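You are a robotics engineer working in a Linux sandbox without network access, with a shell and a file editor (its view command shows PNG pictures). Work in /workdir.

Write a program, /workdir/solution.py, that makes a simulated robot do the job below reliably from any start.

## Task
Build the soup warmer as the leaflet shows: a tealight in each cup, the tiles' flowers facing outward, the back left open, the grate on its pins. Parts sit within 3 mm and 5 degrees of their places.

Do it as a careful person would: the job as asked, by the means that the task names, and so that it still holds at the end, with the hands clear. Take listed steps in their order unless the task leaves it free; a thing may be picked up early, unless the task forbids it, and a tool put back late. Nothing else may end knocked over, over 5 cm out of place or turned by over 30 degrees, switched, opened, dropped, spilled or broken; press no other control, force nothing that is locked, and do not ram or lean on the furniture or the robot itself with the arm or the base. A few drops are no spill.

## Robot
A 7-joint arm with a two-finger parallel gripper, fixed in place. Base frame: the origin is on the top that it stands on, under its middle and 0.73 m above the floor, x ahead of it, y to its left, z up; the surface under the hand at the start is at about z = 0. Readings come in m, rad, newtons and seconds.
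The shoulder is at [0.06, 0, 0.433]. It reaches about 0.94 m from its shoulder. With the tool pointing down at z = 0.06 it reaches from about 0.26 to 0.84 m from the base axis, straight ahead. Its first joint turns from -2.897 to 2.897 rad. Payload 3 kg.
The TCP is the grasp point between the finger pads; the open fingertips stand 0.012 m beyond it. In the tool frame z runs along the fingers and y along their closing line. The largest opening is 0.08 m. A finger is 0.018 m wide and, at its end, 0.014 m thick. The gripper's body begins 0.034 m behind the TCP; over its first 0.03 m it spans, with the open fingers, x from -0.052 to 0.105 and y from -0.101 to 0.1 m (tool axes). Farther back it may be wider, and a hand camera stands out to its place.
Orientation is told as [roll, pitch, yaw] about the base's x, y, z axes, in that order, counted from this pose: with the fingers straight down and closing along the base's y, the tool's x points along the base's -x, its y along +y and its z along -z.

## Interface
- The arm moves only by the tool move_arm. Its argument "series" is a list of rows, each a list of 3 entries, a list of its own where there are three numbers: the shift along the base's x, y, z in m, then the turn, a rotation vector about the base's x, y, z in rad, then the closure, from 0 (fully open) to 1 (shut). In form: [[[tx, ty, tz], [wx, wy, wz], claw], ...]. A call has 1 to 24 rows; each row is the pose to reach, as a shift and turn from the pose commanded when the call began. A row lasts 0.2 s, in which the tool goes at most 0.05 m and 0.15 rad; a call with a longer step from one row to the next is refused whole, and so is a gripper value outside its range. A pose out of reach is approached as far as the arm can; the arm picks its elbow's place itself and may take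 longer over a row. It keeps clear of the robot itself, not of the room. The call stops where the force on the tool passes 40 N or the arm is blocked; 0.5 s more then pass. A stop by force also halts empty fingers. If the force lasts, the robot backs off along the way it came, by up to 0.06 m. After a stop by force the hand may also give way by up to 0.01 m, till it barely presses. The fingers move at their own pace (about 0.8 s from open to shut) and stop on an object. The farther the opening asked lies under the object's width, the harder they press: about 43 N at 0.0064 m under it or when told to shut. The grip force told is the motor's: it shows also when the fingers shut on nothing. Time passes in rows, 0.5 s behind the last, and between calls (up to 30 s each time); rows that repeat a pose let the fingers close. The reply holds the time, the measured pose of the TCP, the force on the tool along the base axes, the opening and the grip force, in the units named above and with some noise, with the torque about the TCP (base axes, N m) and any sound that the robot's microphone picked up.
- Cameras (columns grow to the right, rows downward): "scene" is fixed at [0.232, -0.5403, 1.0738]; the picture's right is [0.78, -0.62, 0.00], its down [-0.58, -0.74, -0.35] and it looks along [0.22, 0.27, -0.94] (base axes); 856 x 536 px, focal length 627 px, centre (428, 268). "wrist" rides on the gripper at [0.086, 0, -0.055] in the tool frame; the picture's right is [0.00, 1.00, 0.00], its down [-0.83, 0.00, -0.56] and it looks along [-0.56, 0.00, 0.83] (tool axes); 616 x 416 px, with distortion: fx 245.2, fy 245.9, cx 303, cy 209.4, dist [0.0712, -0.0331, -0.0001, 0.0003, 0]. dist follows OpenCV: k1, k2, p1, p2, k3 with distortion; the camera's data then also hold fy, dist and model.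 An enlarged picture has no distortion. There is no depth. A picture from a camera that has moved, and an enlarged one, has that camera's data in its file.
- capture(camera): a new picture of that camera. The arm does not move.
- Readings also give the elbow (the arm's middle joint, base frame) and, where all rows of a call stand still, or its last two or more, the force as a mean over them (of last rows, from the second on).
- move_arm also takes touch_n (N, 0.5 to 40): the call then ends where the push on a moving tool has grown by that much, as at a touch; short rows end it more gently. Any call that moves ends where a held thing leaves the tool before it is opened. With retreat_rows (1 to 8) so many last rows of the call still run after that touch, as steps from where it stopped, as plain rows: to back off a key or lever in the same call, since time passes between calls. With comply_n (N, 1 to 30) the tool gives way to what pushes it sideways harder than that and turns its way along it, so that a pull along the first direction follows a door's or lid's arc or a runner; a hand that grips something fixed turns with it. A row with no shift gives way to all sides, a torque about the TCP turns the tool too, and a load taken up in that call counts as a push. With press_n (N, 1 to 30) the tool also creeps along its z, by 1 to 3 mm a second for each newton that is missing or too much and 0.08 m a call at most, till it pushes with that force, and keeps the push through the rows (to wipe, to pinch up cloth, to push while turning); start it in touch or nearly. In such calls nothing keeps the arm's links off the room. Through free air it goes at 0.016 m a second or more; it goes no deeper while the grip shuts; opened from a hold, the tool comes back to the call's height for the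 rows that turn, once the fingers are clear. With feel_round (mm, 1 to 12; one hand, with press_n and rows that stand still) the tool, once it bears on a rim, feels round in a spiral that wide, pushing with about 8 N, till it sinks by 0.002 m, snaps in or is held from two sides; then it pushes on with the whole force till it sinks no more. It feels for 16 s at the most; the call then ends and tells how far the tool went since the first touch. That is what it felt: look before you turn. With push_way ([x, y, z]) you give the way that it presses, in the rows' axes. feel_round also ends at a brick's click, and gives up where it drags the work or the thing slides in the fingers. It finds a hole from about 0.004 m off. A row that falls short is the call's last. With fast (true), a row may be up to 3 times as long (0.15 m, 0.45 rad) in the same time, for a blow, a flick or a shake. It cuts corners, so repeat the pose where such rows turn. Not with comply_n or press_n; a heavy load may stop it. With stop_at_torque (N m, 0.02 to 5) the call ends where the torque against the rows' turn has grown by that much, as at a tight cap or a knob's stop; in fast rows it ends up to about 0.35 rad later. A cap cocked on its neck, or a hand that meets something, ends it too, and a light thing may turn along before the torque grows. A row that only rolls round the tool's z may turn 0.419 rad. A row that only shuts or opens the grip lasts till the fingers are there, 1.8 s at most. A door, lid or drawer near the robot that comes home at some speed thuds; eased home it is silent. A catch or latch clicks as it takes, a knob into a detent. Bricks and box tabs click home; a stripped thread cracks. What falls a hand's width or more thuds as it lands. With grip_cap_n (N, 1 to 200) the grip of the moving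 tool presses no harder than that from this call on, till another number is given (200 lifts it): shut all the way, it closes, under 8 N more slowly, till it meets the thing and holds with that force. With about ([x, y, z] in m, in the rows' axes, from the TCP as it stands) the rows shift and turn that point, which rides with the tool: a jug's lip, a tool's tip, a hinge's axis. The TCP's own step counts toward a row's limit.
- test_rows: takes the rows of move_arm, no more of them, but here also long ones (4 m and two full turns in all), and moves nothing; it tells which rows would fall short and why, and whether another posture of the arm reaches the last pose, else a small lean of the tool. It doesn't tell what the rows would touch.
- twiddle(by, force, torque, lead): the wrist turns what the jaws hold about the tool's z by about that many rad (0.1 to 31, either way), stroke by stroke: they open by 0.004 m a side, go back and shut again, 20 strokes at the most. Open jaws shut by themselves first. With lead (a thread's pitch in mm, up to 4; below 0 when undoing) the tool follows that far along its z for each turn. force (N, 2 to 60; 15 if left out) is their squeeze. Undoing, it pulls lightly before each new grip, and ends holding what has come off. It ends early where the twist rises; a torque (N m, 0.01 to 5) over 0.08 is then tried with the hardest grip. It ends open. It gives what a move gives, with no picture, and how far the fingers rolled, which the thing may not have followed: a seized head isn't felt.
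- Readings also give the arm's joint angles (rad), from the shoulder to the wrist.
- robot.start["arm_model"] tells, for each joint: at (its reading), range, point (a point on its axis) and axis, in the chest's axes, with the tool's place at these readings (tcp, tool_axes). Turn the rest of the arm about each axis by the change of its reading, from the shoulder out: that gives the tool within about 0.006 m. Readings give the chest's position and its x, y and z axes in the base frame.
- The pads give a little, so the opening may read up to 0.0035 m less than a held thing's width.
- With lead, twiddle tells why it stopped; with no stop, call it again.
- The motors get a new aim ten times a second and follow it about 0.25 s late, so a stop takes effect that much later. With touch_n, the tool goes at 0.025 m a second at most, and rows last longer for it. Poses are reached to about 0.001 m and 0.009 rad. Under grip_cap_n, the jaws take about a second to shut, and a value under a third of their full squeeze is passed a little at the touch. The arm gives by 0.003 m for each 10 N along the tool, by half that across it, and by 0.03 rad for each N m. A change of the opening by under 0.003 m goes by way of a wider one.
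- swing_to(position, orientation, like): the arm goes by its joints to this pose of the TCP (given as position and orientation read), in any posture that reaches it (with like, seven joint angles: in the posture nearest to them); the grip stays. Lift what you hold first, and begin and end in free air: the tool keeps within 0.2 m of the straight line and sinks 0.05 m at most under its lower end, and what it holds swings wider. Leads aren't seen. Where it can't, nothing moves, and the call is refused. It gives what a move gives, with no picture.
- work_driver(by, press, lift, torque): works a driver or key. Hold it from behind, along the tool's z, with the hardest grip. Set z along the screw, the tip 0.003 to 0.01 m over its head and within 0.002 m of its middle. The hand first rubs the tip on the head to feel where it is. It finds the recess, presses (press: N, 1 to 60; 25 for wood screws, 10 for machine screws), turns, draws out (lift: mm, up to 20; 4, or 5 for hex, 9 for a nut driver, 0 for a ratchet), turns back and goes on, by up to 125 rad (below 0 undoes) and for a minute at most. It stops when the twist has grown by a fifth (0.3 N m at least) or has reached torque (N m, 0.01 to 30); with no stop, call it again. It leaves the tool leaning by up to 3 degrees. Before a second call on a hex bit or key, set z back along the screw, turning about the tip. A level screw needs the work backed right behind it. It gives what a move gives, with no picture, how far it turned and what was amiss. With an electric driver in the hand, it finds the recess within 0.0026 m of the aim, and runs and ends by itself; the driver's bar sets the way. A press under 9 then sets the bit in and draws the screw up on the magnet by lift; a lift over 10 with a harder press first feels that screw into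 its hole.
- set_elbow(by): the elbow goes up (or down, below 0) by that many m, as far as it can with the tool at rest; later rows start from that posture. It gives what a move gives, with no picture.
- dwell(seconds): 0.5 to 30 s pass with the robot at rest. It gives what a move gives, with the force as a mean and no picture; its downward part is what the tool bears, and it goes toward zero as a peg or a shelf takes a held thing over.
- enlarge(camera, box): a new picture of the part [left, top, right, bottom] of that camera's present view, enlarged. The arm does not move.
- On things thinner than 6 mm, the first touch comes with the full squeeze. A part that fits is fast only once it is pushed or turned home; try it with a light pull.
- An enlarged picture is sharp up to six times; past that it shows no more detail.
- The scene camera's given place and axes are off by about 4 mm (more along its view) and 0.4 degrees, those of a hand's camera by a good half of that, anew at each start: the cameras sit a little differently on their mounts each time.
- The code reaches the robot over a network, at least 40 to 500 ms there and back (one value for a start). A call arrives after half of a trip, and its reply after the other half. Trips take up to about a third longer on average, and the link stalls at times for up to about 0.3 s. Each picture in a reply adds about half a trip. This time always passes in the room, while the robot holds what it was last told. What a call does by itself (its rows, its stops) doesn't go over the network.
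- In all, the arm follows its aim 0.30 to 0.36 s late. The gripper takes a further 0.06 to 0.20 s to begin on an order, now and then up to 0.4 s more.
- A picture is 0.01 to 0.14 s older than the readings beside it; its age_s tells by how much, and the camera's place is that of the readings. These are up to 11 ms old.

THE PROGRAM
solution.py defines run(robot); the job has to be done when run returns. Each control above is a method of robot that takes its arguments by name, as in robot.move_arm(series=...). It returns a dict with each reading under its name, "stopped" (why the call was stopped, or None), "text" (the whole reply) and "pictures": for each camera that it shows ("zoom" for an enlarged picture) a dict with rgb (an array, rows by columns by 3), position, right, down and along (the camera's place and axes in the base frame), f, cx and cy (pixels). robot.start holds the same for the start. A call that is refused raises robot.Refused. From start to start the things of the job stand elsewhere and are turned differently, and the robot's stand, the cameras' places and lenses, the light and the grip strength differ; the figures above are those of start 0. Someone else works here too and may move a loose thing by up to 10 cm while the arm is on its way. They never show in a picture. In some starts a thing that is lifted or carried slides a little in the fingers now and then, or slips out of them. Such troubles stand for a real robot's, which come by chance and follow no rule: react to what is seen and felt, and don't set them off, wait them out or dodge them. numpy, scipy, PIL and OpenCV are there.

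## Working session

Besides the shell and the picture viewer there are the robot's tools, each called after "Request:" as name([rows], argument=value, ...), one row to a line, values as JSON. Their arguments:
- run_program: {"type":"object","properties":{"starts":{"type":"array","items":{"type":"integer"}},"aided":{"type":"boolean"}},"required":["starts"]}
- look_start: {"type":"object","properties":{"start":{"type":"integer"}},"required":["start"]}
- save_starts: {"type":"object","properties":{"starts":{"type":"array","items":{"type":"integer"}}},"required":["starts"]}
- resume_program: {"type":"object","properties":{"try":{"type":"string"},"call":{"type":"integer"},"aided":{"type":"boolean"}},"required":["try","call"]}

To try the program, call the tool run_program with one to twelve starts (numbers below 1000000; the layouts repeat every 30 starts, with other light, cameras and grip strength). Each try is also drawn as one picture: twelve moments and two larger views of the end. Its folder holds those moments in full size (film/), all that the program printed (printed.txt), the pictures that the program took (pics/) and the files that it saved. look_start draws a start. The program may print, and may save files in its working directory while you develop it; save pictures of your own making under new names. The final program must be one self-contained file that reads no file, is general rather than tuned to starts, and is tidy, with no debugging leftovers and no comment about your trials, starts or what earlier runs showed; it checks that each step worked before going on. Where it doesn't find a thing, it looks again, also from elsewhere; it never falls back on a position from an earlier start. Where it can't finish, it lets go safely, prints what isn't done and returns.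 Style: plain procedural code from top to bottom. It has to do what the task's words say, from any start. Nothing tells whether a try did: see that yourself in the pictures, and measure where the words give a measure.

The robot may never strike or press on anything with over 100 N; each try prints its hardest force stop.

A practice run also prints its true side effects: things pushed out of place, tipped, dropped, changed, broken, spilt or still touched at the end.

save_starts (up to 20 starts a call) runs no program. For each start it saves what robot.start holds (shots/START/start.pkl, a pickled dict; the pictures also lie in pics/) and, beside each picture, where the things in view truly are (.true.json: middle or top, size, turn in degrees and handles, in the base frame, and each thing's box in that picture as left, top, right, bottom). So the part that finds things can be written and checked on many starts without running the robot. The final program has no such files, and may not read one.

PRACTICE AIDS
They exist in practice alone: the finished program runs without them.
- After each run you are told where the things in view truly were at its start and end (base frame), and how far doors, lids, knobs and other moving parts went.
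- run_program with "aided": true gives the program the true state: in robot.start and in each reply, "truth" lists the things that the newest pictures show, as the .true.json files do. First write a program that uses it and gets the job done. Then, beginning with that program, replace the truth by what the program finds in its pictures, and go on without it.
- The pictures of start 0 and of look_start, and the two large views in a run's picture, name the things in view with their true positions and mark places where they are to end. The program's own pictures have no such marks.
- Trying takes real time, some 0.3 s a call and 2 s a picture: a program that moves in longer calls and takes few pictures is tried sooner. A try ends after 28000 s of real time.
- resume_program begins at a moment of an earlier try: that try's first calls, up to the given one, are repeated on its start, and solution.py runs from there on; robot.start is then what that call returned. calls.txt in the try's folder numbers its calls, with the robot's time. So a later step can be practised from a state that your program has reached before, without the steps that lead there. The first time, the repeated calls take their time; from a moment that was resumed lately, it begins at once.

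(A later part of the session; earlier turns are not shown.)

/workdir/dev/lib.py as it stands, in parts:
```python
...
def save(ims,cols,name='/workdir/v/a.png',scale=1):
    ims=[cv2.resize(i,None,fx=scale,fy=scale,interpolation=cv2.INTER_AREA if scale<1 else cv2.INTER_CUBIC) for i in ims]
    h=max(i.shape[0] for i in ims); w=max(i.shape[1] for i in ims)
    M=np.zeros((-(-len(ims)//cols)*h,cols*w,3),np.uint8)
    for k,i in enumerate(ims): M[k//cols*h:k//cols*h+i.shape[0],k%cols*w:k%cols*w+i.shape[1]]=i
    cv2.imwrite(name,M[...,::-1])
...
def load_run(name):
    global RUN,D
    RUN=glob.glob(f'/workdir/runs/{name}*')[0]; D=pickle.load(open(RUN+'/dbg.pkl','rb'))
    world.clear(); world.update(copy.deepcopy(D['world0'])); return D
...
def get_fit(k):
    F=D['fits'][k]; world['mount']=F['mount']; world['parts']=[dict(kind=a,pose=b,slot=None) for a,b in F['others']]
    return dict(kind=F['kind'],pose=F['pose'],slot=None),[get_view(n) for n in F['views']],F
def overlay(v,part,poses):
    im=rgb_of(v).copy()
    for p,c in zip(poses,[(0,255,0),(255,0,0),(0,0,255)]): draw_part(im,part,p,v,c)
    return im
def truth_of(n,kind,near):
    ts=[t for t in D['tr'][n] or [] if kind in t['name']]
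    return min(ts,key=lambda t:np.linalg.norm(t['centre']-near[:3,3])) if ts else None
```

View /workdir/start0/pics/000_scene.png

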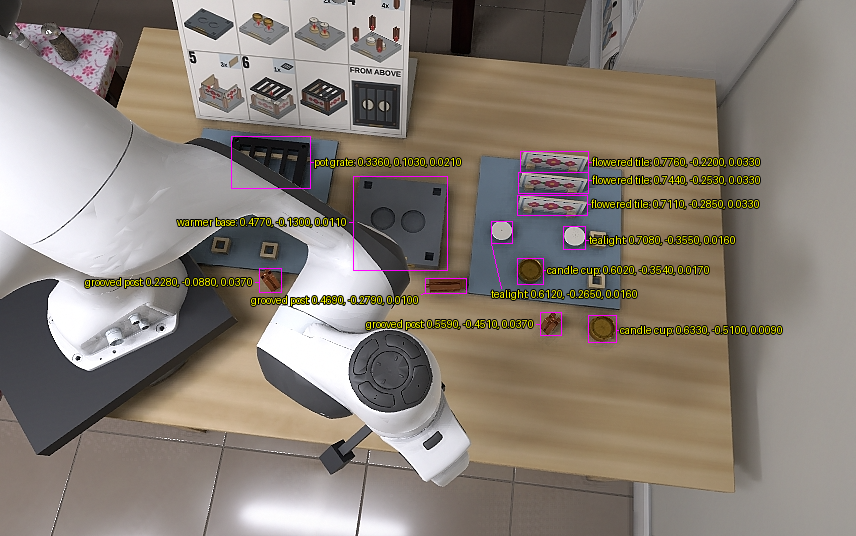

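```bash
cd /workdir && grep -n "hold$" runs/009_start9/log.txt | cut -c1-120 | awk 'NR%1==0' | head -120
```

```text
22: 61  fit#60 cup 1.00 [-0.01 0.42 1.21 | -0.7 0.9 -0.0] E(1.4 0.8 0.3 y0 t1) hold
25: 68  fit#62 cup 1.00 [-0.04 0.02 -0.00 | -0.1 -0.1 0.0] E(1.4 1.2 0.3 y0 t1) hold
77:122  fit#98 cup 1.00 [0.90 0.37 -0.22 | -0.1 -0.4 0.0] E(-0.0 -0.9 -0.3 y0 t2) hold
80:132  fit#100 cup 1.00 [-0.05 -0.02 0.03 | 0.0 -0.0 -0.0] E(0.2 -0.3 -0.0 y0 t1) hold
83:142  fit#102 cup 1.00 [-0.03 -0.00 0.04 | -0.0 0.1 -0.0] E(0.4 -0.2 -0.1 y0 t1) hold
104:172  fit#116 tealight 0.96 [2.21 0.12 -1.29 | 0.1 -0.4 0.0] E(2.0 1.3 -1.3 y0 t1) hold
107:182  fit#118 tealight 1.00 [-1.98 0.17 1.17 | -0.0 0.3 0.0] E(0.2 -0.1 0.2 y0 t0) hold
110:192  fit#120 tealight 1.00 [0.09 -0.00 -0.06 | -0.0 -0.0 -0.0] E(-0.1 0.1 0.5 y0 t0) hold
113:202  fit#122 tealight 1.00 [-0.05 -0.01 0.04 | 0.0 0.0 -0.0] E(0.7 0.3 0.3 y0 t0) hold
132:236  fit#133 tealight 1.00 [0.47 0.49 -0.78 | -0.7 0.7 0.0] E(-0.1 1.2 -0.1 y0 t0) hold
135:246  fit#135 tealight 1.00 [-0.78 -0.18 0.20 | 0.4 -0.7 -0.0] E(0.6 0.3 0.7 y0 t1) hold
153:277  fit#145 post 0.94 [0.35 0.27 0.07 | 0.2 0.3 -0.0] E(0.5 1.2 -0.7 y0 t1) hold
156:287  fit#147 post 0.94 [-0.15 -0.01 0.10 | 0.0 -0.1 -0.2] E(1.1 0.7 -0.5 y0 t0) hold
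161:297  fit#149 post 0.93 [-0.00 0.00 0.00 | 0.0 0.0 -0.0] E(0.6 0.9 0.1 y0 t0) hold
177:332  fit#157 post 0.91 [0.12 0.30 0.03 | -0.2 0.1 0.3] E(-0.1 1.4 -0.6 y0 t0) hold
180:342  fit#159 post 0.93 [-0.01 0.01 -0.00 | 0.0 0.1 0.0] E(-0.1 1.1 -0.2 y0 t0) hold
187:352  fit#162 post 0.92 [-0.02 0.00 0.01 | 0.0 0.0 -0.0] E(-0.2 0.4 -0.1 y-0 t0) hold
190:362  fit#164 post 0.93 [0.01 0.00 -0.01 | 0.0 -0.0 0.0] E(-0.3 0.7 -0.3 y0 t0) hold
204:391  fit#170 post 0.93 [0.10 0.30 0.06 | -0.3 0.2 -0.2] E(0.4 -0.0 -0.6 y0 t0) hold
208:394  fit#173 post 0.92 [-0.03 -0.03 0.04 | 0.0 -0.0 -0.0] E(0.6 0.0 -0.5 y-0 t0) hold
213:404  fit#176 post 0.91 [-0.03 -0.01 0.00 | -0.0 -0.0 0.0] E(1.0 0.9 -0.8 y-0 t0) hold
217:407  fit#179 post 0.91 [0.02 0.00 -0.01 | 0.0 0.0 -0.0] E(1.1 0.5 -0.6 y0 t1) hold
221:410  fit#182 post 0.90 [0.01 0.00 -0.00 | 0.0 -0.0 0.0] E(0.7 0.4 -0.3 y-0 t0) hold
225:420  fit#185 post 0.90 [-0.03 -0.00 0.02 | -0.0 0.0 0.1] E(0.5 0.5 -0.5 y0 t0) hold
232:430  fit#188 post 0.90 [0.02 0.00 -0.01 | 0.0 0.0 0.0] E(0.8 0.6 -0.5 y-0 t0) hold
237:440  fit#191 post 0.90 [-0.00 0.01 0.02 | 0.0 -0.0 0.0] E(0.5 0.7 -0.8 y-0 t1) hold
242:450  fit#194 post 0.91 [-0.00 -0.00 -0.00 | 0.0 -0.0 0.0] E(0.4 0.9 -0.6 y1 t0) hold
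246:460  fit#197 post 0.91 [0.01 0.00 -0.01 | 0.0 0.1 -0.0] E(1.0 0.2 -0.4 y-0 t0) hold
272:486  fit#213 post 0.88 [0.02 0.29 0.21 | 0.3 0.0 0.1] E(1.1 1.0 -0.8 y-0 t1) hold
274:489  fit#215 post 0.90 [0.02 0.03 0.01 | -0.0 0.0 0.1] E(1.3 0.2 -0.7 y0 t0) hold
277:499  fit#217 post 0.93 [-0.11 0.01 0.05 | -0.1 -0.0 0.0] E(1.1 0.7 -0.3 y0 t0) hold
282:509  fit#219 post 0.94 [0.04 -0.00 -0.05 | -0.1 0.0 -0.0] E(1.1 1.0 -0.7 y-0 t0) hold
293:537  fit#224 post 0.61 [5.24 0.49 -4.03 | -0.9 3.7 -0.3] E(0.9 1.2 5.1 y0 t0) hold
303:547  fit#226 post 0.57 [-0.52 0.01 0.62 | -0.3 -1.2 0.1] E(-0.0 -0.0 5.0 y0 t5) hold
314:557  fit#228 post 0.57 [-0.48 0.14 1.11 | -0.1 -0.9 -0.0] E(0.2 1.0 4.5 y0 t5) hold
325:567  fit#230 post 0.55 [-0.77 -0.25 1.16 | 0.7 -1.9 0.3] E(0.6 -0.0 4.6 y0 t6) hold
336:577  fit#232 post 0.56 [-1.13 -0.11 1.25 | 0.2 -2.2 0.3] E(0.6 -0.2 5.4 y0 t6) hold
347:587  fit#234 post 0.48 [-2.07 -0.11 1.54 | -0.2 -1.9 0.4] E(0.1 0.2 7.2 y1 t5) hold
352:592  fit#236 post 0.49 [-1.70 -0.17 1.21 | -0.0 -1.4 0.3] E(0.2 -0.3 7.1 y0 t5) hold
362:602  fit#238 post 0.46 [-1.66 -0.14 1.17 | -0.2 -1.4 0.4] E(0.3 0.4 7.2 y0 t5) hold
373:612  fit#241 post 0.50 [-1.59 -0.14 1.07 | -0.2 -1.2 0.3] E(0.1 0.3 6.6 y1 t5) hold
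378:617  fit#243 post 0.51 [-1.71 -0.17 1.16 | -0.1 -1.2 0.3] E(-0.1 0.2 7.1 y0 t5) hold
393:641  fit#248 post 0.90 [1.02 0.28 0.45 | 0.3 0.2 -0.1] E(0.7 -0.5 -0.5 y-0 t0) hold
397:644  fit#251 post 0.59 [-3.77 -0.09 0.00 | -0.3 -3.3 -0.0] E(1.1 -1.3 -11.5 y-0 t5) hold
404:649  fit#254 post 0.55 [0.11 0.05 0.47 | 0.6 4.9 0.3] E(-0.4 1.2 -18.8 y0 t6) hold
408:652  fit#257 post 0.39 [1.21 0.02 -3.60 | 0.2 5.0 -0.0] E(-0.6 0.9 -21.3 y-0 t1) hold
413:655  fit#260 post 0.55 [0.35 -0.09 1.89 | 0.3 2.7 0.2] E(0.1 0.3 -16.6 y-0 t1) hold
417:658  fit#263 post 0.61 [-1.23 0.12 4.38 | -0.5 -3.1 0.1] E(0.9 -0.4 -12.4 y0 t2) hold
422:661  fit#266 post 0.61 [-0.11 -0.04 0.27 | -0.4 2.1 -0.0] E(-0.7 0.4 -11.8 y0 t2) hold
426:664  fit#269 post 0.65 [0.07 0.04 -0.39 | 0.1 -2.1 0.0] E(1.0 -0.9 -11.8 y0 t1) hold
431:667  fit#272 post 0.50 [-0.69 -0.14 0.77 | -0.5 6.3 -0.3] E(-1.7 0.9 -11.3 y-0 t3) hold
435:670  fit#275 post 0.60 [-0.21 0.02 0.25 | -0.1 -0.0 0.1] E(0.9 -0.1 -12.2 y1 t2) hold
460:689  fit#292 post 0.67 [-1.85 0.22 0.46 | 0.2 -5.3 -0.1] E(1.4 0.9 -6.3 y-0 t1) hold
464:692  fit#295 post 0.58 [-0.50 -0.06 0.25 | 0.1 -0.4 0.1] E(1.2 0.7 -6.1 y0 t5) hold
468:695  fit#298 post 0.61 [0.09 0.01 -0.02 | 0.0 -0.0 -0.0] E(0.9 0.2 -5.8 y0 t6) hold
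471:698  fit#301 post 0.60 [-0.06 -0.02 0.05 | -0.0 -0.0 -0.1] E(1.3 1.1 -6.2 y-0 t6) hold
475:708  fit#304 post 0.64 [0.11 0.01 -0.01 | -0.1 0.2 -0.0] E(0.5 0.4 -6.1 y-1 t6) hold
480:713  fit#307 post 0.63 [0.12 0.01 -0.09 | -0.1 0.1 0.0] E(0.5 0.4 -6.3 y0 t6) hold
486:720  fit#310 post 0.64 [-0.04 -0.00 0.06 | -0.0 -0.1 0.0] E(0.3 0.5 -6.3 y0 t6) hold
491:724  fit#313 post 0.64 [0.04 0.01 -0.02 | -0.0 0.0 -0.0] E(1.2 0.4 -5.6 y-0 t6) hold
497:734  fit#316 post 0.64 [-0.03 0.00 0.01 | -0.0 -0.0 0.0] E(0.9 1.1 -6.4 y0 t6) hold
501:744  fit#319 post 0.64 [-0.01 0.00 0.01 | -0.0 -0.1 0.0] E(0.5 1.0 -5.5 y0 t6) hold
562:808  fit#360 post 0.86 [1.07 0.37 -0.43 | 0.4 -0.2 0.3] E(-0.1 0.4 -0.7 y-0 t0) hold
566:818  fit#363 post 0.85 [-0.03 -0.09 0.03 | -0.1 0.1 -0.4] E(0.2 0.1 -0.4 y0 t1) hold
572:828  fit#366 post 0.83 [0.08 0.01 -0.04 | -0.2 -0.0 -0.1] E(0.4 0.8 -1.2 y0 t0) hold
578:835  fit#369 post 0.83 [0.02 0.01 -0.01 | 0.0 0.0 0.1] E(0.4 0.2 -1.1 y0 t0) hold
582:845  fit#372 post 0.83 [0.01 0.00 -0.01 | 0.0 0.0 0.0] E(-0.2 -0.1 -1.4 y0 t0) hold
587:849  fit#375 post 0.88 [-0.02 -0.02 0.02 | -0.1 -0.0 -0.1] E(0.2 0.2 -1.3 y0 t0) hold
593:859  fit#378 post 0.85 [-0.01 0.01 -0.00 | 0.1 -0.0 0.1] E(0.0 -0.3 -1.4 y0 t0) hold
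597:869  fit#381 post 0.83 [0.02 -0.00 -0.01 | 0.0 0.0 -0.0] E(0.4 0.3 -0.6 y-0 t1) hold
603:879  fit#384 post 0.85 [-0.02 0.00 0.01 | -0.0 -0.0 0.0] E(-0.2 0.3 -1.3 y-1 t0) hold
609:889  fit#387 post 0.85 [0.01 -0.00 -0.01 | -0.0 -0.0 -0.0] E(-0.2 -0.2 -1.4 y-1 t0) hold
628:916  fit#397 post 0.85 [1.78 0.27 -1.34 | -0.1 3.6 -0.2] E(0.0 0.5 -0.9 y-0 t3) hold
632:926  fit#400 post 0.89 [-0.02 0.03 0.01 | 0.0 -0.0 0.1] E(-0.5 0.1 -0.5 y-0 t0) hold
636:936  fit#403 post 0.89 [-0.02 -0.00 0.03 | 0.0 0.0 -0.0] E(-0.6 0.7 -0.9 y0 t0) hold
642:946  fit#406 post 0.89 [0.01 -0.00 -0.03 | 0.0 -0.0 0.0] E(-0.8 0.3 -0.7 y-0 t0) hold
648:956  fit#409 post 0.89 [0.01 -0.00 0.00 | -0.0 0.0 -0.0] E(0.1 0.5 -0.5 y-0 t0) hold
654:966  fit#412 post 0.89 [-0.02 -0.00 0.02 | 0.0 -0.0 0.0] E(-0.4 0.3 -0.7 y0 t1) hold
659:976  fit#415 post 0.89 [-0.02 -0.00 0.03 | -0.0 0.0 -0.0] E(-0.2 0.1 -0.2 y-0 t0) hold
663:981  fit#418 post 0.87 [1.57 -0.01 -0.99 | 0.1 -0.8 -0.0] E(0.2 0.7 -1.0 y0 t1) hold
667:984  fit#421 post 0.89 [-0.00 -0.01 -0.03 | -0.0 -0.0 -0.0] E(0.7 0.5 -0.6 y0 t0) hold
669:987  fit#423 post 0.81 [0.01 -0.00 -0.04 | 0.0 -0.0 -0.0] E(0.6 0.6 -0.7 y-0 t0) hold
683:1015  fit#430 post 0.91 [0.51 0.28 0.36 | -0.1 0.0 -0.1] E(0.7 0.1 0.1 y-0 t0) hold
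686:1025  fit#432 post 0.93 [-0.01 0.02 -0.04 | 0.0 0.1 0.1] E(0.4 -0.3 -0.3 y-0 t0) hold
703:1054  fit#442 tile 1.00 [-0.26 0.24 0.95 | 0.0 -0.4 -0.1] E(-0.2 -0.3 1.0 y-0 t0) hold
706:1064  fit#444 tile 1.00 [0.11 0.04 -0.37 | -0.0 0.2 0.0] E(0.2 -0.3 -0.2 y-0 t0) hold
709:1074  fit#446 tile 1.00 [0.07 -0.02 0.01 | 0.0 -0.1 -0.0] E(-0.1 0.5 0.4 y-0 t0) hold
736:1103  fit#466 tile 1.00 [-0.48 0.29 1.56 | 0.2 -0.7 -0.1] E(0.4 0.5 1.5 y-0 t0) hold
739:1113  fit#468 tile 1.00 [0.11 -0.05 -0.15 | -0.0 0.2 -0.1] E(0.3 0.3 1.2 y-0 t0) hold
744:1126  fit#470 tile 1.00 [0.17 -0.03 -0.10 | -0.0 0.3 -0.0] E(1.0 -0.0 1.5 y-0 t0) hold
747:1136  fit#472 tile 1.00 [-0.11 -0.03 0.12 | -0.1 -0.2 -0.0] E(0.9 0.2 0.8 y-0 t0) hold
783:1190  fit#502 tile 0.95 [-0.09 0.19 0.98 | -0.1 -0.1 -0.2] E(-0.1 -0.0 1.0 y-0 t0) hold
786:1200  fit#504 tile 1.00 [0.08 0.05 -0.24 | -0.0 0.1 0.0] E(0.5 0.5 0.5 y0 t0) hold
801:1231  fit#512 grate 0.87 [0.00 0.33 -0.07 | -0.0 -0.1 -0.1] E(0.3 0.8 -0.4 y-0 t0) hold
804:1241  fit#514 grate 0.83 [0.00 0.03 0.02 | -0.0 -0.0 0.0] E(0.0 0.8 0.6 y-0 t0) hold
```

```bash
cd /workdir && grep -n "CHOOSE\|PICK_UP\|PUT_IN\|SET_DOWN\|lower" runs/009_start9/log.txt | cut -c1-200 | head -90
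```

```text
10: 36 CHOOSE cup cost 0.0 part (350.2 -262.7 10.8 y-0.0 t2.8) hand (350.3 -263.2 20.3 y-15.0 t2.8) -> (465.3 -40.6 36.5 y15.0 t0.1)  t99 [-0.24  0.74  0.01  1.66  0.09  0.74 -1.52]
12: 40 PICK_UP False gap 58.1
13: 41 CHOOSE cup cost 0.0 part (350.5 -263.3 8.7 y13.6 t2.9) hand (350.8 -263.6 18.2 y13.6 t2.9) -> (465.3 -40.6 36.5 y45.0 t0.1)  t117 [-0.46  0.46 -0.14  2.61  0.67  0.14 -0.99]
20: 58 PICK_UP True gap 44.4
27: 75  lower False left 0.9 drift [0.1 0.5]
29: 78 PUT_IN True gap 58.4
30: 79 CHOOSE cup cost 0.0 part (524.7 -328.1 10.1 y0.0 t5.6) hand (524.6 -329.0 19.6 y-45.1 t5.6) -> (425.8 -1.0 36.5 y-15.0 t0.1)  t181 [-0.02  0.43 -0.02  2.62  0.33  0.09 -1.15]
43: 83 PICK_UP False gap 58.4
44: 84 CHOOSE cup cost 0.0 part (524.8 -328.9 9.0 y14.9 t5.3) hand (525.0 -329.7 18.4 y-120.0 t5.3) -> (425.8 -1.0 36.5 y-75.0 t0.1)  t189 [-0.23  0.74 -0.37  2.01  0.66  0.57 -0.32]
48: 88 PICK_UP False gap 58.4
50: 90 CHOOSE cup cost 0.0 part (523.9 -329.1 8.4 y1.2 t4.8) hand (523.9 -329.9 17.9 y-118.8 t4.8) -> (425.8 -1.0 36.5 y-75.0 t0.1)  t198 [-0.    0.84 -0.61  1.97  0.86  0.7   0.9 ]
57:102 PICK_UP True gap 0.0
58:103 PUT_IN False gap 0.0
67:108 CHOOSE cup cost 0.0 part (525.8 -333.0 7.6 y0.0 t0.1) hand (525.8 -333.0 17.1 y-120.0 t0.1) -> (425.8 -1.0 36.5 y-75.0 t0.1)  t230 [ 0.68  0.26 -0.52  2.77  0.69  0.2   0.81]
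75:119 PICK_UP True gap 44.2
86:149  lower True left 1.0 drift [-0.1 -0.7]
88:152 PUT_IN True gap 58.3
89:153 CHOOSE tealight cost 0.0 part (576.0 -158.9 16.2 y0.0 t0.7) hand (575.9 -159.0 27.2 y30.0 t0.7) -> (465.3 -40.6 49.5 y45.0 t0.1)  t303 [ 0.43  0.41 -0.22  2.67  1.02  0.11  0.52]
102:169 PICK_UP True gap 36.5
116:209  lower True left 2.2 drift [ 0.2 -0.1]
118:212 PUT_IN True gap 51.7
119:213 CHOOSE tealight cost 0.0 part (592.9 -246.3 16.6 y0.0 t0.2) hand (592.9 -246.4 27.6 y75.0 t0.2) -> (425.8 -1.0 49.5 y105.0 t0.1)  t398 [-0.01  0.38 -0.05  2.64  0.17  0.12 -1.01]
130:233 PICK_UP True gap 36.1
138:253  lower True left 2.3 drift [-0.4  0.1]
140:256 PUT_IN True gap 51.5
141:257 CHOOSE post cost 0.0 part (433.8 -223.1 36.9 y73.0 t0.0) hand (433.8 -223.0 57.9 y-17.0 t0.0) -> (445.6 71.1 68.6 y45.0 t0.1)  t470 [-0.15  0.34  0.07  2.76 -0.27  0.06 -1.64]
151:274 PICK_UP True gap 19.7
159:294  lower True left 10.4 drift [0.4 0.3]
164:304  lower True left 1.3 drift [0.5 0.4]
166:307 PUT_IN True gap 36.1
167:308 CHOOSE post cost 0.0 part (809.7 -42.9 36.2 y9.9 t0.0) hand (809.7 -42.9 57.2 y99.9 t0.0) -> (537.5 -20.9 68.5 y135.0 t0.1)  t558 [ 0.18  0.29  0.    2.72  0.02  0.13 -0.63]
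175:329 PICK_UP True gap 19.7
183:349  lower True left 11.2 drift [0.2 0.1]
193:369  lower True left 0.8 drift [-0.8 -0.4]
195:372 PUT_IN True gap 35.9
196:373 CHOOSE post cost 1.5 part (270.2 67.6 44.4 y57.0 t0.0) hand (271.7 69.8 64.8 y57.0 t26.0) -> (447.2 -110.2 68.3 y45.3 t26.1)  t664 [-0.36  0.43  0.26  2.43 -0.36  0.32 -2.13]
200:388 PICK_UP True gap 19.7
228:427  lower True left 10.8 drift [-0.1 -0.3]
249:467  lower True left 10.6 drift [ 0.2 -0.3]
250:468 PUT_IN False gap 19.7
251:468 SET_DOWN
253:470  lower True left 4.2 drift [0.8 0.1]
254:473 CHOOSE post cost 0.0 part (416.1 -352.2 35.8 y45.2 t0.4) hand (415.9 -352.3 56.8 y45.2 t0.4) -> (446.2 -113.2 68.5 y38.4 t0.1)  t821 [-0.14  0.59 -0.53  2.3  -0.37  0.43 -1.04]
268:483 PICK_UP True gap 19.9
280:506  lower True left 11.1 drift [0.2 0.3]
284:516  lower False left 1.3 drift [-0.3 -0.5]
286:519 PUT_IN True gap 35.8
287:520 CHOOSE post cost 2.0 part (244.5 -75.1 36.3 y33.8 t0.0) hand (246.7 -73.6 56.7 y33.8 t26.0) -> (355.6 -18.7 67.9 y45.0 t26.1)  t898 [-0.28  0.3  -0.    2.69  0.01  0.14 -1.07]
291:534 PICK_UP True gap 19.3
382:621 PUT_IN False gap 19.3
383:621 SET_DOWN
385:623  lower True left 11.7 drift [ 0.1 -1. ]
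386:626 CHOOSE post cost 0.6 part (415.2 -352.1 43.8 y45.2 t0.2) hand (415.9 -352.9 64.7 y-44.8 t10.0) -> (354.5 -21.2 68.4 y-45.0 t10.0)  t1055 [ 0.56  1.13 -1.06  2.24  0.85  0.65 -1.84]
389:638 PICK_UP True gap 20.0
437:671 PUT_IN False gap 19.5
438:671 SET_DOWN
439:673  lower False left -0.4 drift [ 0.4 -0.3]
440:676 CHOOSE post cost 0.0 part (416.1 -351.9 31.7 y45.6 t0.4) hand (415.9 -351.8 52.7 y45.6 t0.4) -> (446.1 -113.3 68.3 y44.9 t0.1)  t1138 [ 0.33  1.07 -1.07  2.14  1.22  1.01 -0.74]
455:686 PICK_UP True gap 19.8
477:710  lower True left 5.9 drift [ 0.3 -0.2]
483:717  lower True left 5.8 drift [-0.4  0.6]
488:721  lower True left 5.9 drift [-0.1  0.1]
494:731  lower True left 5.9 drift [ 0.1 -0.2]
504:751  lower True left 5.9 drift [-0.1  0.4]
505:752 PUT_IN False gap 19.9
506:752 SET_DOWN
507:754  lower False left -1.4 drift [ 0.2 -0.2]
508:757 CHOOSE post cost 0.6 part (416.0 -352.1 32.9 y45.3 t0.1) hand (416.8 -352.8 53.9 y-44.7 t10.0) -> (354.9 -21.1 68.4 y-39.9 t10.0)  t1273 [ 0.19  0.76 -0.82  2.27  0.98  0.53 -2.18]
515:767 PICK_UP True gap 19.8
517:768 PUT_IN False gap 0.0
535:772 CHOOSE post cost 0.0 part (355.2 -258.3 9.3 y138.5 t90.0) hand (346.2 -250.4 19.3 y-41.5 t0.0) -> (407.5 -343.6 20.0 y-44.7 t0.0) SPOT t1301 [ 1.29  0.63 -1.61  2.7   0.94  0.93 -0.32]
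546:787 PICK_UP True gap 19.2
547:787 SET_DOWN
549:789  lower True left 5.6 drift [0.6 0.4]
550:792 CHOOSE post cost -3.5 part (415.7 -351.9 10.0 y135.3 t89.9) hand (404.7 -341.1 19.4 y-44.7 t19.9) -> (348.1 -27.7 62.9 y-129.9 t70.0)  t1342 [ 0.27  0.95 -0.9   2.23  1.35  0.72 -0.86]
559:804 PICK_UP True gap 19.3
569:825  lower True left 10.5 drift [-0.4 -0.6]
575:832  lower True left 10.3 drift [ 0.1 -0.8]
584:846  lower True left 11.1 drift [ 1.1 -0.3]
590:856  lower True left 10.3 drift [ 0.5 -0.6]
600:876  lower True left 10.6 drift [ 0.1 -0.4]
606:886  lower True left 10.5 drift [ 0.1 -0.9]
612:896  lower True left 10.3 drift [-0.4 -0.8]
613:897 PUT_IN False gap 19.3
614:897 SET_DOWN
616:900  lower True left 4.4 drift [0.9 0.2]
617:903 CHOOSE post cost -4.3 part (416.2 -351.9 10.2 y100.4 t90.0) hand (413.4 -336.7 19.6 y-79.6 t20.0) -> (348.1 -27.7 62.9 y-129.9 t70.0)  t1517 [ 0.24  0.89 -0.68  2.27  1.71  0.19 -0.51]
625:912 PICK_UP True gap 19.5
639:943  lower True left 11.9 drift [ 0.4 -0.3]
645:953  lower True left 10.5 drift [ 0.4 -0.6]
```

```bash
cd /workdir && sed -n 1,215p runs/009_start9/log.txt | grep "base\|mount\|parts\|lower\|settle\|MOVE" | cut -c1-190 | head -90; sed -n 680,810p runs/009_start9/log.txt | grep "base\|lower\|PUT" | cut -c1-130
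```

```text
 28  fit#2 base 0.99 [2.66 -1.21 0.00 | -0.0 -0.0 -0.3] E(0.5 0.2 0.0 y0 t0) 
 28  fit#3 base 0.99 [0.00 -0.01 -0.00 | -0.0 -0.0 -0.1] E(0.5 0.2 0.0 y-0 t0) 
 28  MOVE_BASE [2.66 -1.22 0.00 | -0.0 -0.0 -0.4]
 35 mount [-1.77 1.94 1.64 | 0.2 -0.3 0.2]
 35 parts 12 baE(0.5 0.2 0.0 y-0 t0) grE(0.7 -0.5 -0.0 y0 t0) poE(-0.3 0.1 -0.8 y1 t0) poE(-0.2 -0.1 -0.1 y-0 t0) poE(-0.5 -0.1 -0.7 y-0 t0) poE(0.2 -0.4 -0.6 y1 t0) cuE(0.7 0.9 1.1 y0 t0) c
 56  settle 6 [0.69 -0.05 0.63 | 0.1 0.2 0.2]
 60  fit#59 base 0.97 [0.07 0.08 0.00 | -0.0 0.0 0.0] E(0.7 0.2 0.0 y-0 t0) 
 66  settle 3 [-0.13 0.17 0.20 | -0.1 -0.1 0.1]
 67  fit#61 base 0.95 [0.21 0.17 0.01 | -0.0 -0.0 -0.0] E(0.8 0.2 0.0 y-0 t0) 
 74  settle 6 [0.04 0.12 0.10 | -0.2 -0.2 -0.0]
 75  lower False left 0.9 drift [0.1 0.5]
102  MOVE {} z35.3 F [-0.3, -0.3, 0.2] T [-0.02, 0.0, -0.01] gap 0.0 stopped in row 3: the held thing left the tool; the commanded pose is now the measured one
121  fit#97 base 0.98 [0.00 0.11 0.00 | -0.0 -0.0 0.0] E(0.6 0.3 0.0 y-0 t0) 
130  settle 6 [-0.18 0.00 0.96 | 0.1 -0.0 -0.3]
131  fit#99 base 0.95 [0.10 -0.02 0.01 | -0.0 -0.0 -0.0] E(0.6 0.1 0.0 y-0 t0) 
140  settle 6 [-0.19 0.08 -0.31 | -0.2 -0.1 -0.2]
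141  fit#101 base 0.90 [0.25 0.09 0.02 | -0.0 -0.0 -0.0] E(0.8 0.1 0.0 y-0 t0) 
148  settle 6 [0.24 -0.14 -0.07 | 0.3 -0.2 0.2]
149   MOVE {'touch_n': 4} z36.9 F [0.2, -0.4, 0.5] T [0.01, 0.01, -0.01] gap 0.0442 mean force: [2.19, -0.92, 1.29] / stopped in row 11: the force on the tool changed by as much as was asked
149  lower True left 1.0 drift [-0.1 -0.7]
167  settle 5 [-0.28 0.27 0.04 | -0.2 0.0 -0.1]
171  fit#115 base 0.99 [0.06 0.18 0.00 | -0.0 -0.0 -0.0] E(0.7 0.3 0.0 y-0 t0) 
180  settle 6 [-0.06 0.03 0.06 | -0.0 0.1 0.2]
181  fit#117 base 0.89 [0.16 0.27 0.00 | -0.0 -0.0 0.0] E(0.8 0.3 0.0 y-0 t0) 
190  settle 6 [0.71 0.55 0.44 | -0.2 -0.0 -0.4]
191  fit#119 base 0.97 [0.21 0.07 -0.01 | -0.0 -0.0 -0.0] E(0.7 0.1 0.0 y-0 t0) 
200  settle 6 [-0.18 -0.02 -0.02 | 0.2 -0.2 0.0]
201  fit#121 base 0.94 [0.02 0.19 0.02 | -0.0 0.0 -0.0] E(0.7 0.3 0.0 y-0 t0) 
208  settle 6 [0.12 -0.38 0.11 | 0.1 -0.1 0.0]
209   MOVE {'touch_n': 4} z47.4 F [-0.4, 0.9, 0.6] T [0.0, -0.02, 0.01] gap 0.0365 stopped in row 15: the force on the tool changed by as much as was asked; the commanded pose now lies on th
209  lower True left 2.2 drift [ 0.2 -0.1]
224  settle 5 [0.24 -0.02 0.00 | 0.0 -0.3 -0.0]
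231  settle 6 [-0.24 0.26 -0.19 | 0.1 -0.3 -0.0]
235  fit#132 base 0.98 [0.04 0.24 0.01 | 0.0 -0.0 -0.0] E(0.7 0.3 0.0 y-0 t0) 
244  settle 6 [0.67 -0.29 -0.92 | 0.0 0.3 0.1]
245  fit#134 base 0.92 [-0.04 0.18 0.02 | 0.0 -0.0 -0.0] E(0.6 0.4 0.0 y-0 t0) 
252  settle 6 [-0.06 -0.36 -0.21 | -0.1 -0.5 -0.0]
253   MOVE {'touch_n': 4} z47.7 F [0.7, 0.3, 1.3] T [0.01, 0.03, -0.01] gap 0.0361 stopped in row 14: the force on the tool changed by as much as was asked; the commanded pose now lies on th
253  lower True left 2.3 drift [-0.4  0.1]
268  settle 4 [-0.12 0.30 0.90 | -0.2 -0.1 -0.2]
272  settle 3 [-0.31 -0.08 -0.16 | -0.2 -0.1 -0.2]
276  fit#144 base 1.00 [0.11 -0.30 -0.00 | -0.0 0.0 0.0] E(0.4 -0.1 0.0 y-0 t0) 
285  settle 6 [0.67 0.14 -0.17 | 0.3 -0.1 0.3]
286  fit#146 base 0.99 [0.08 0.03 0.00 | 0.0 -0.0 0.0] E(0.6 0.2 0.0 y0 t0) 
293  settle 6 [-0.25 0.20 -0.17 | -0.3 0.3 0.2]
294   MOVE {'touch_n': 4} z77.2 F [0.9, 0.1, -0.6] T [0.06, 0.0, -0.06] gap 0.0197 stopped in row 8: the force on the tool changed by as much as was asked; the commanded pose now lies on the
294  lower True left 10.4 drift [0.4 0.3]
296  fit#148 base 0.99 [0.25 0.08 0.00 | 0.0 -0.0 -0.0] E(0.8 0.1 0.0 y-0 t0) 
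303  settle 6 [-0.53 0.06 0.43 | 0.1 -0.2 0.1]
304   MOVE {'touch_n': 4} z68.1 F [0.1, -0.4, -0.2] T [-0.01, -0.01, 0.0] gap 0.0197 mean force: [-0.33, -0.25, 1.01] / stopped in row 18: the force on the tool changed by as much as was ask
304  lower True left 1.3 drift [0.5 0.4]
320  settle 6 [-0.17 0.54 0.30 | -0.3 -0.5 0.1]
327  settle 6 [-0.11 0.23 -0.46 | 0.3 -0.1 -0.3]
331  fit#156 base 0.87 [-0.36 0.25 -0.00 | 0.0 -0.0 -0.0] E(0.5 0.6 0.0 y-0 t0) 
340  settle 6 [0.64 -0.20 0.10 | 0.1 -0.2 0.4]
341  fit#158 base 0.81 [-0.29 0.20 0.00 | -0.0 -0.0 -0.0] E(0.5 0.5 0.0 y-0 t0) 
348  settle 6 [-0.15 0.02 -1.00 | 0.1 -0.1 -0.1]
349   MOVE {'touch_n': 4} z77.7 F [-0.2, 1.5, 0.1] T [0.03, -0.02, 0.0] gap 0.0197 stopped in row 6: the force on the tool changed by as much as was asked; the commanded pose now lies on the
349  lower True left 11.2 drift [0.2 0.1]
351  fit#160 base 0.87 [-0.68 -0.25 0.00 | -0.0 -0.0 0.1] E(-0.1 0.5 0.0 y0 t0) 
351  fit#161 base 0.91 [-0.50 -1.87 0.10 | -0.0 -0.2 5.3] E(0.0 0.6 0.1 y0 t0) 
351  MOVE_BASE [-0.66 -0.05 0.09 | -0.1 -0.3 0.3]
360  settle 6 [-0.10 -0.37 0.02 | 0.1 0.0 -0.0]
361  fit#163 base 0.85 [-0.04 0.13 -0.00 | 0.0 -0.0 0.0] E(0.1 0.8 0.1 y0 t0) 
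368  settle 6 [-0.45 -0.44 0.51 | 0.1 0.0 -0.0]
369   MOVE {'touch_n': 4} z67.6 F [-0.5, -1.0, 0.3] T [-0.02, 0.01, 0.02] gap 0.0197 mean force: [-1.75, -0.03, 3.32] / stopped in row 19: the force on the tool changed by as much as was ask
369  lower True left 0.8 drift [-0.8 -0.4]
386  settle 6 [0.14 -0.20 -0.71 | -0.1 0.0 0.3]
390  fit#168 base 0.98 [0.99 0.29 -0.00 | -0.0 0.0 -0.4] E(0.9 0.1 0.1 y-0 t0) 
390  fit#169 base 0.29 [2.83 0.05 0.02 | -0.0 0.1 -1.3] E(11.4 -0.2 0.0 y-6 t0) 
390  MOVE_BASE [8.69 7.36 -0.11 | 0.0 0.3 -6.6]
393  fit#171 base 0.32 [0.27 -0.12 0.00 | 0.0 0.0 -0.3] E(11.5 -0.5 0.0 y-7 t0) 
393  fit#172 base 0.35 [-1.85 -1.42 0.01 | 0.1 0.0 0.5] E(9.4 1.5 0.0 y86 t0) 
393  MOVE_BASE [-2.60 -0.48 -0.01 | -0.0 -0.0 91.9]
402  settle 6 [-0.35 0.40 -0.73 | -0.0 0.0 0.1]
403  fit#174 base 0.33 [-0.40 3.21 -0.00 | -0.0 0.0 2.7] E(7.0 3.7 0.0 y88 t0) 
403  fit#175 base 0.29 [-3.69 0.99 0.01 | -0.0 0.0 -0.8] E(6.3 6.2 0.0 y-6 t0) 
403  MOVE_BASE [0.69 5.61 -0.01 | -0.0 -0.0 -91.3]
406  fit#177 base 0.24 [-2.99 -0.33 -0.00 | 0.0 0.0 -0.3] E(4.1 8.3 0.0 y-6 t0) 
406  fit#178 base 0.32 [-0.28 -0.02 0.05 | 0.1 0.1 0.6] E(10.1 2.1 0.0 y-4 t0) 
1014  fit#429 base 0.91 [0.48 -0.26 0.00 | 0.0 -0.0 0.2] E(0.2 -0.2 -0.1 y0 t0) 
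1024  fit#431 base 0.86 [0.63 -0.33 -0.00 | 0.0 0.0 0.1] E(0.3 -0.3 -0.1 y-0 t0) 
1032  lower True left 1.1 drift [-0.2  0.3]
1035 PUT_IN True gap 36.0
1053  fit#441 base 1.00 [-0.18 -0.27 -0.00 | -0.0 -0.0 0.1] E(-0.2 0.3 -0.1 y-0 t0) 
1063  fit#443 base 0.98 [0.03 -0.32 0.00 | -0.0 -0.0 0.1] E(-0.1 0.1 -0.1 y-0 t0) 
1073  fit#445 base 0.99 [-0.26 -0.36 -0.00 | -0.0 -0.0 0.1] E(-0.4 0.3 -0.1 y-0 t0) 
1084  lower True left 2.1 drift [-0.3  0.1]
1087 PUT_IN True gap 21.6
1102  fit#465 base 0.99 [0.02 -0.18 0.00 | -0.0 -0.0 0.2] E(-0.0 0.2 -0.1 y-0 t0) 
1112  fit#467 base 0.97 [-0.16 0.05 -0.00 | -0.0 -0.0 0.2] E(-0.0 0.5 -0.1 y-0 t0) 
1123  lower True left 3.4 drift [ 0.  -0.1]
1125  fit#469 base 0.91 [-0.07 0.04 0.00 | 0.0 -0.0 0.2] E(0.1 0.4 -0.1 y0 t0) 
1135  fit#471 base 0.93 [-0.37 -0.26 0.00 | 0.0 -0.0 0.2] E(-0.4 0.4 -0.1 y0 t0) 
1146  lower True left 2.8 drift [-0.1  0.6]
1149 PUT_IN True gap 22.0
1189  fit#501 base 0.97 [0.04 -0.40 0.00 | 0.0 -0.0 0.1] E(-0.2 0.1 -0.1 y-0 t0) 
1199  fit#503 base 0.98 [-0.25 -0.32 -0.00 | -0.0 0.0 0.1] E(-0.3 0.3 -0.1 y-0 t0) 
1210  lower True left 2.4 drift [-0.2 -0.1]
1213 PUT_IN True gap 21.5
1230  fit#511 base 1.00 [-0.02 -0.30 -0.00 | -0.0 -0.0 0.1] E(-0.1 0.2 -0.1 y-0 t0) 
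1240  fit#513 base 1.00 [-0.04 -0.14 0.00 | -0.0 0.0 0.1] E(-0.0 0.3 -0.1 y-0 t0) 
1248  lower True left 1.6 drift [-0.5  0.1]
1251 PUT_IN True gap 18.6
```

```bash
cd /workdir && tail -2 runs/009_start9/log.txt | cut -c1-200; grep -m3 "commanded pose now lies" runs/009_start9/log.txt | cut -c100-400; cat > dev/t1.py <<'E'
exec(open('/workdir/dev/lib.py').read())
load_run('009')
for k,F in enumerate(D['fits']):
    if F['pivot'] is None and F['kind']!='base' and abs(F['sigma'][0]-0.004)<1e-6:
        t=truth_of(F['views'][-1],F['kind'],F['out'][0])
        e=(F['out'][0][:3,3]-t['centre'])*1000 if t else None
        print(k,F['kind'][:4],len(F['views']),'%.2f'%F['out'][1],np.round(e).astype(int) if t else '',end=' | ')
E
python3 dev/t1.py
```

```text
1251 PUT_IN True gap 18.6
1252 END cpu 153 t 2146
19, -0.92, 1.29] / stopped in row 11: the force on the tool changed by as much as was asked; the commanded pose now lies on the row's line, as far along as the tool got
5: the force on the tool changed by as much as was asked; the commanded pose now lies on the row's line, as far along as the tool got
4: the force on the tool changed by as much as was asked; the commanded pose now lies on the row's line, as far along as the tool got
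53 cup 1 0.95 [0 0 0] | 57 cup 1 0.97 [ 1  0 -1] | 58 cup 2 0.65 [ 1  0 -1] | 63 cup 1 0.72 [ 1  1 -1] | 75 cup 1 0.75 [1 0 0] | 78 cup 1 0.83 [ 0  0 -1] | 82 cup 1 0.93 [ 0  0 -1] | 83 cup 2 0.78 [0 0 0] | 95 cup 1 1.00 [-1  0 -1] | 96 cup 2 0.80 [-1  0  0] | 103 cup 1 0.73 [0 0 0] | 113 teal 1 0.97 [1 0 0] | 114 teal 2 0.94 [0 0 0] | 123 teal 1 1.00 [0 0 0] | 130 teal 1 1.00 [1 1 0] | 131 teal 2 1.00 [1 0 0] | 136 teal 1 1.00 [0 1 0] | 142 post 1 0.89 [ 1  0 -1] | 143 post 2 0.81 [ 1  0 -1] | 150 post 1 0.89 [ 1  1 -1] | 154 post 1 0.87 [ 0  1 -1] | 155 post 2 0.79 [ 0  1 -1] | 165 post 1 0.87 [-1  1 -1] | 166 post 1 0.88 [ 0  0 -1] | 167 post 2 0.84 [ 0  1 -1] | 209 post 1 0.88 [ 1  1 -1] | 210 post 2 0.82 [ 1  1 -1] | 220 post 1 0.82 [ 1  0 -1] | 221 post 1 0.85 [ 0  1 -1] | 222 post 2 0.78 [ 0  1 -2] | 244 post 1 0.57 [-2  1  6] | 245 post 2 0.70 [0 0 0] | 288 post 1 0.79 [ 2  1 -4] | 289 post 2 0.85 [ 1  0 -1] | 322 post 1 0.44 [ 5  3 -4] | 325 post 2 0.76 [ 0  0 -1] | 349 post 1 0.95 [ 1  0 -1] | 350 post 2 0.89 [1 0 0] | 356 post 1 0.89 [0 0 0] | 357 post 2 0.78 [0 0 0] | 393 post 1 0.87 [0 0 0] | 394 post 2 0.89 [0 0 0] | 427 post 1 0.86 [ 0  0 -2] | 428 post 2 0.81 [ 0  0 -1] | 433 post 1 0.91 [ 0  0 -1] | 439 tile 1 1.00 [-1  0  1] | 440 tile 2 1.00 [0 0 0] | 447 tile 1 1.00 [-2 -2  0] | 463 tile 1 1.00 [0 0 0] | 464 tile 2 0.81 [0 0 0] | 473 tile 1 1.00 [1 0 0] | 479 tile 1 0.24 [ 4 -3  0] | 499 tile 1 0.98 [0 0 1] | 500 tile 2 1.00 [0 0 0] | 505 tile 1 1.00 [0 0 0] | 509 grat 1 0.96 [ 1  0 -1] | 510 grat 2 0.90 [ 1  0 -1] | 515 grat 1 0.89 [ 0  0 -1] | 
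```

```bash
cd /workdir && cat > dev/t2.py <<'E'
exec(open('/workdir/dev/lib.py').read())
load_run('009')
ims=[]
for k in (58,103,60,116,224,442):
    part,views,F=get_fit(k)
    ims.append(overlay(views[-1],part,[F['out'][0]]))
save(ims,3,scale=1)
E
python3 dev/t2.py
```

```text
(no output)
```

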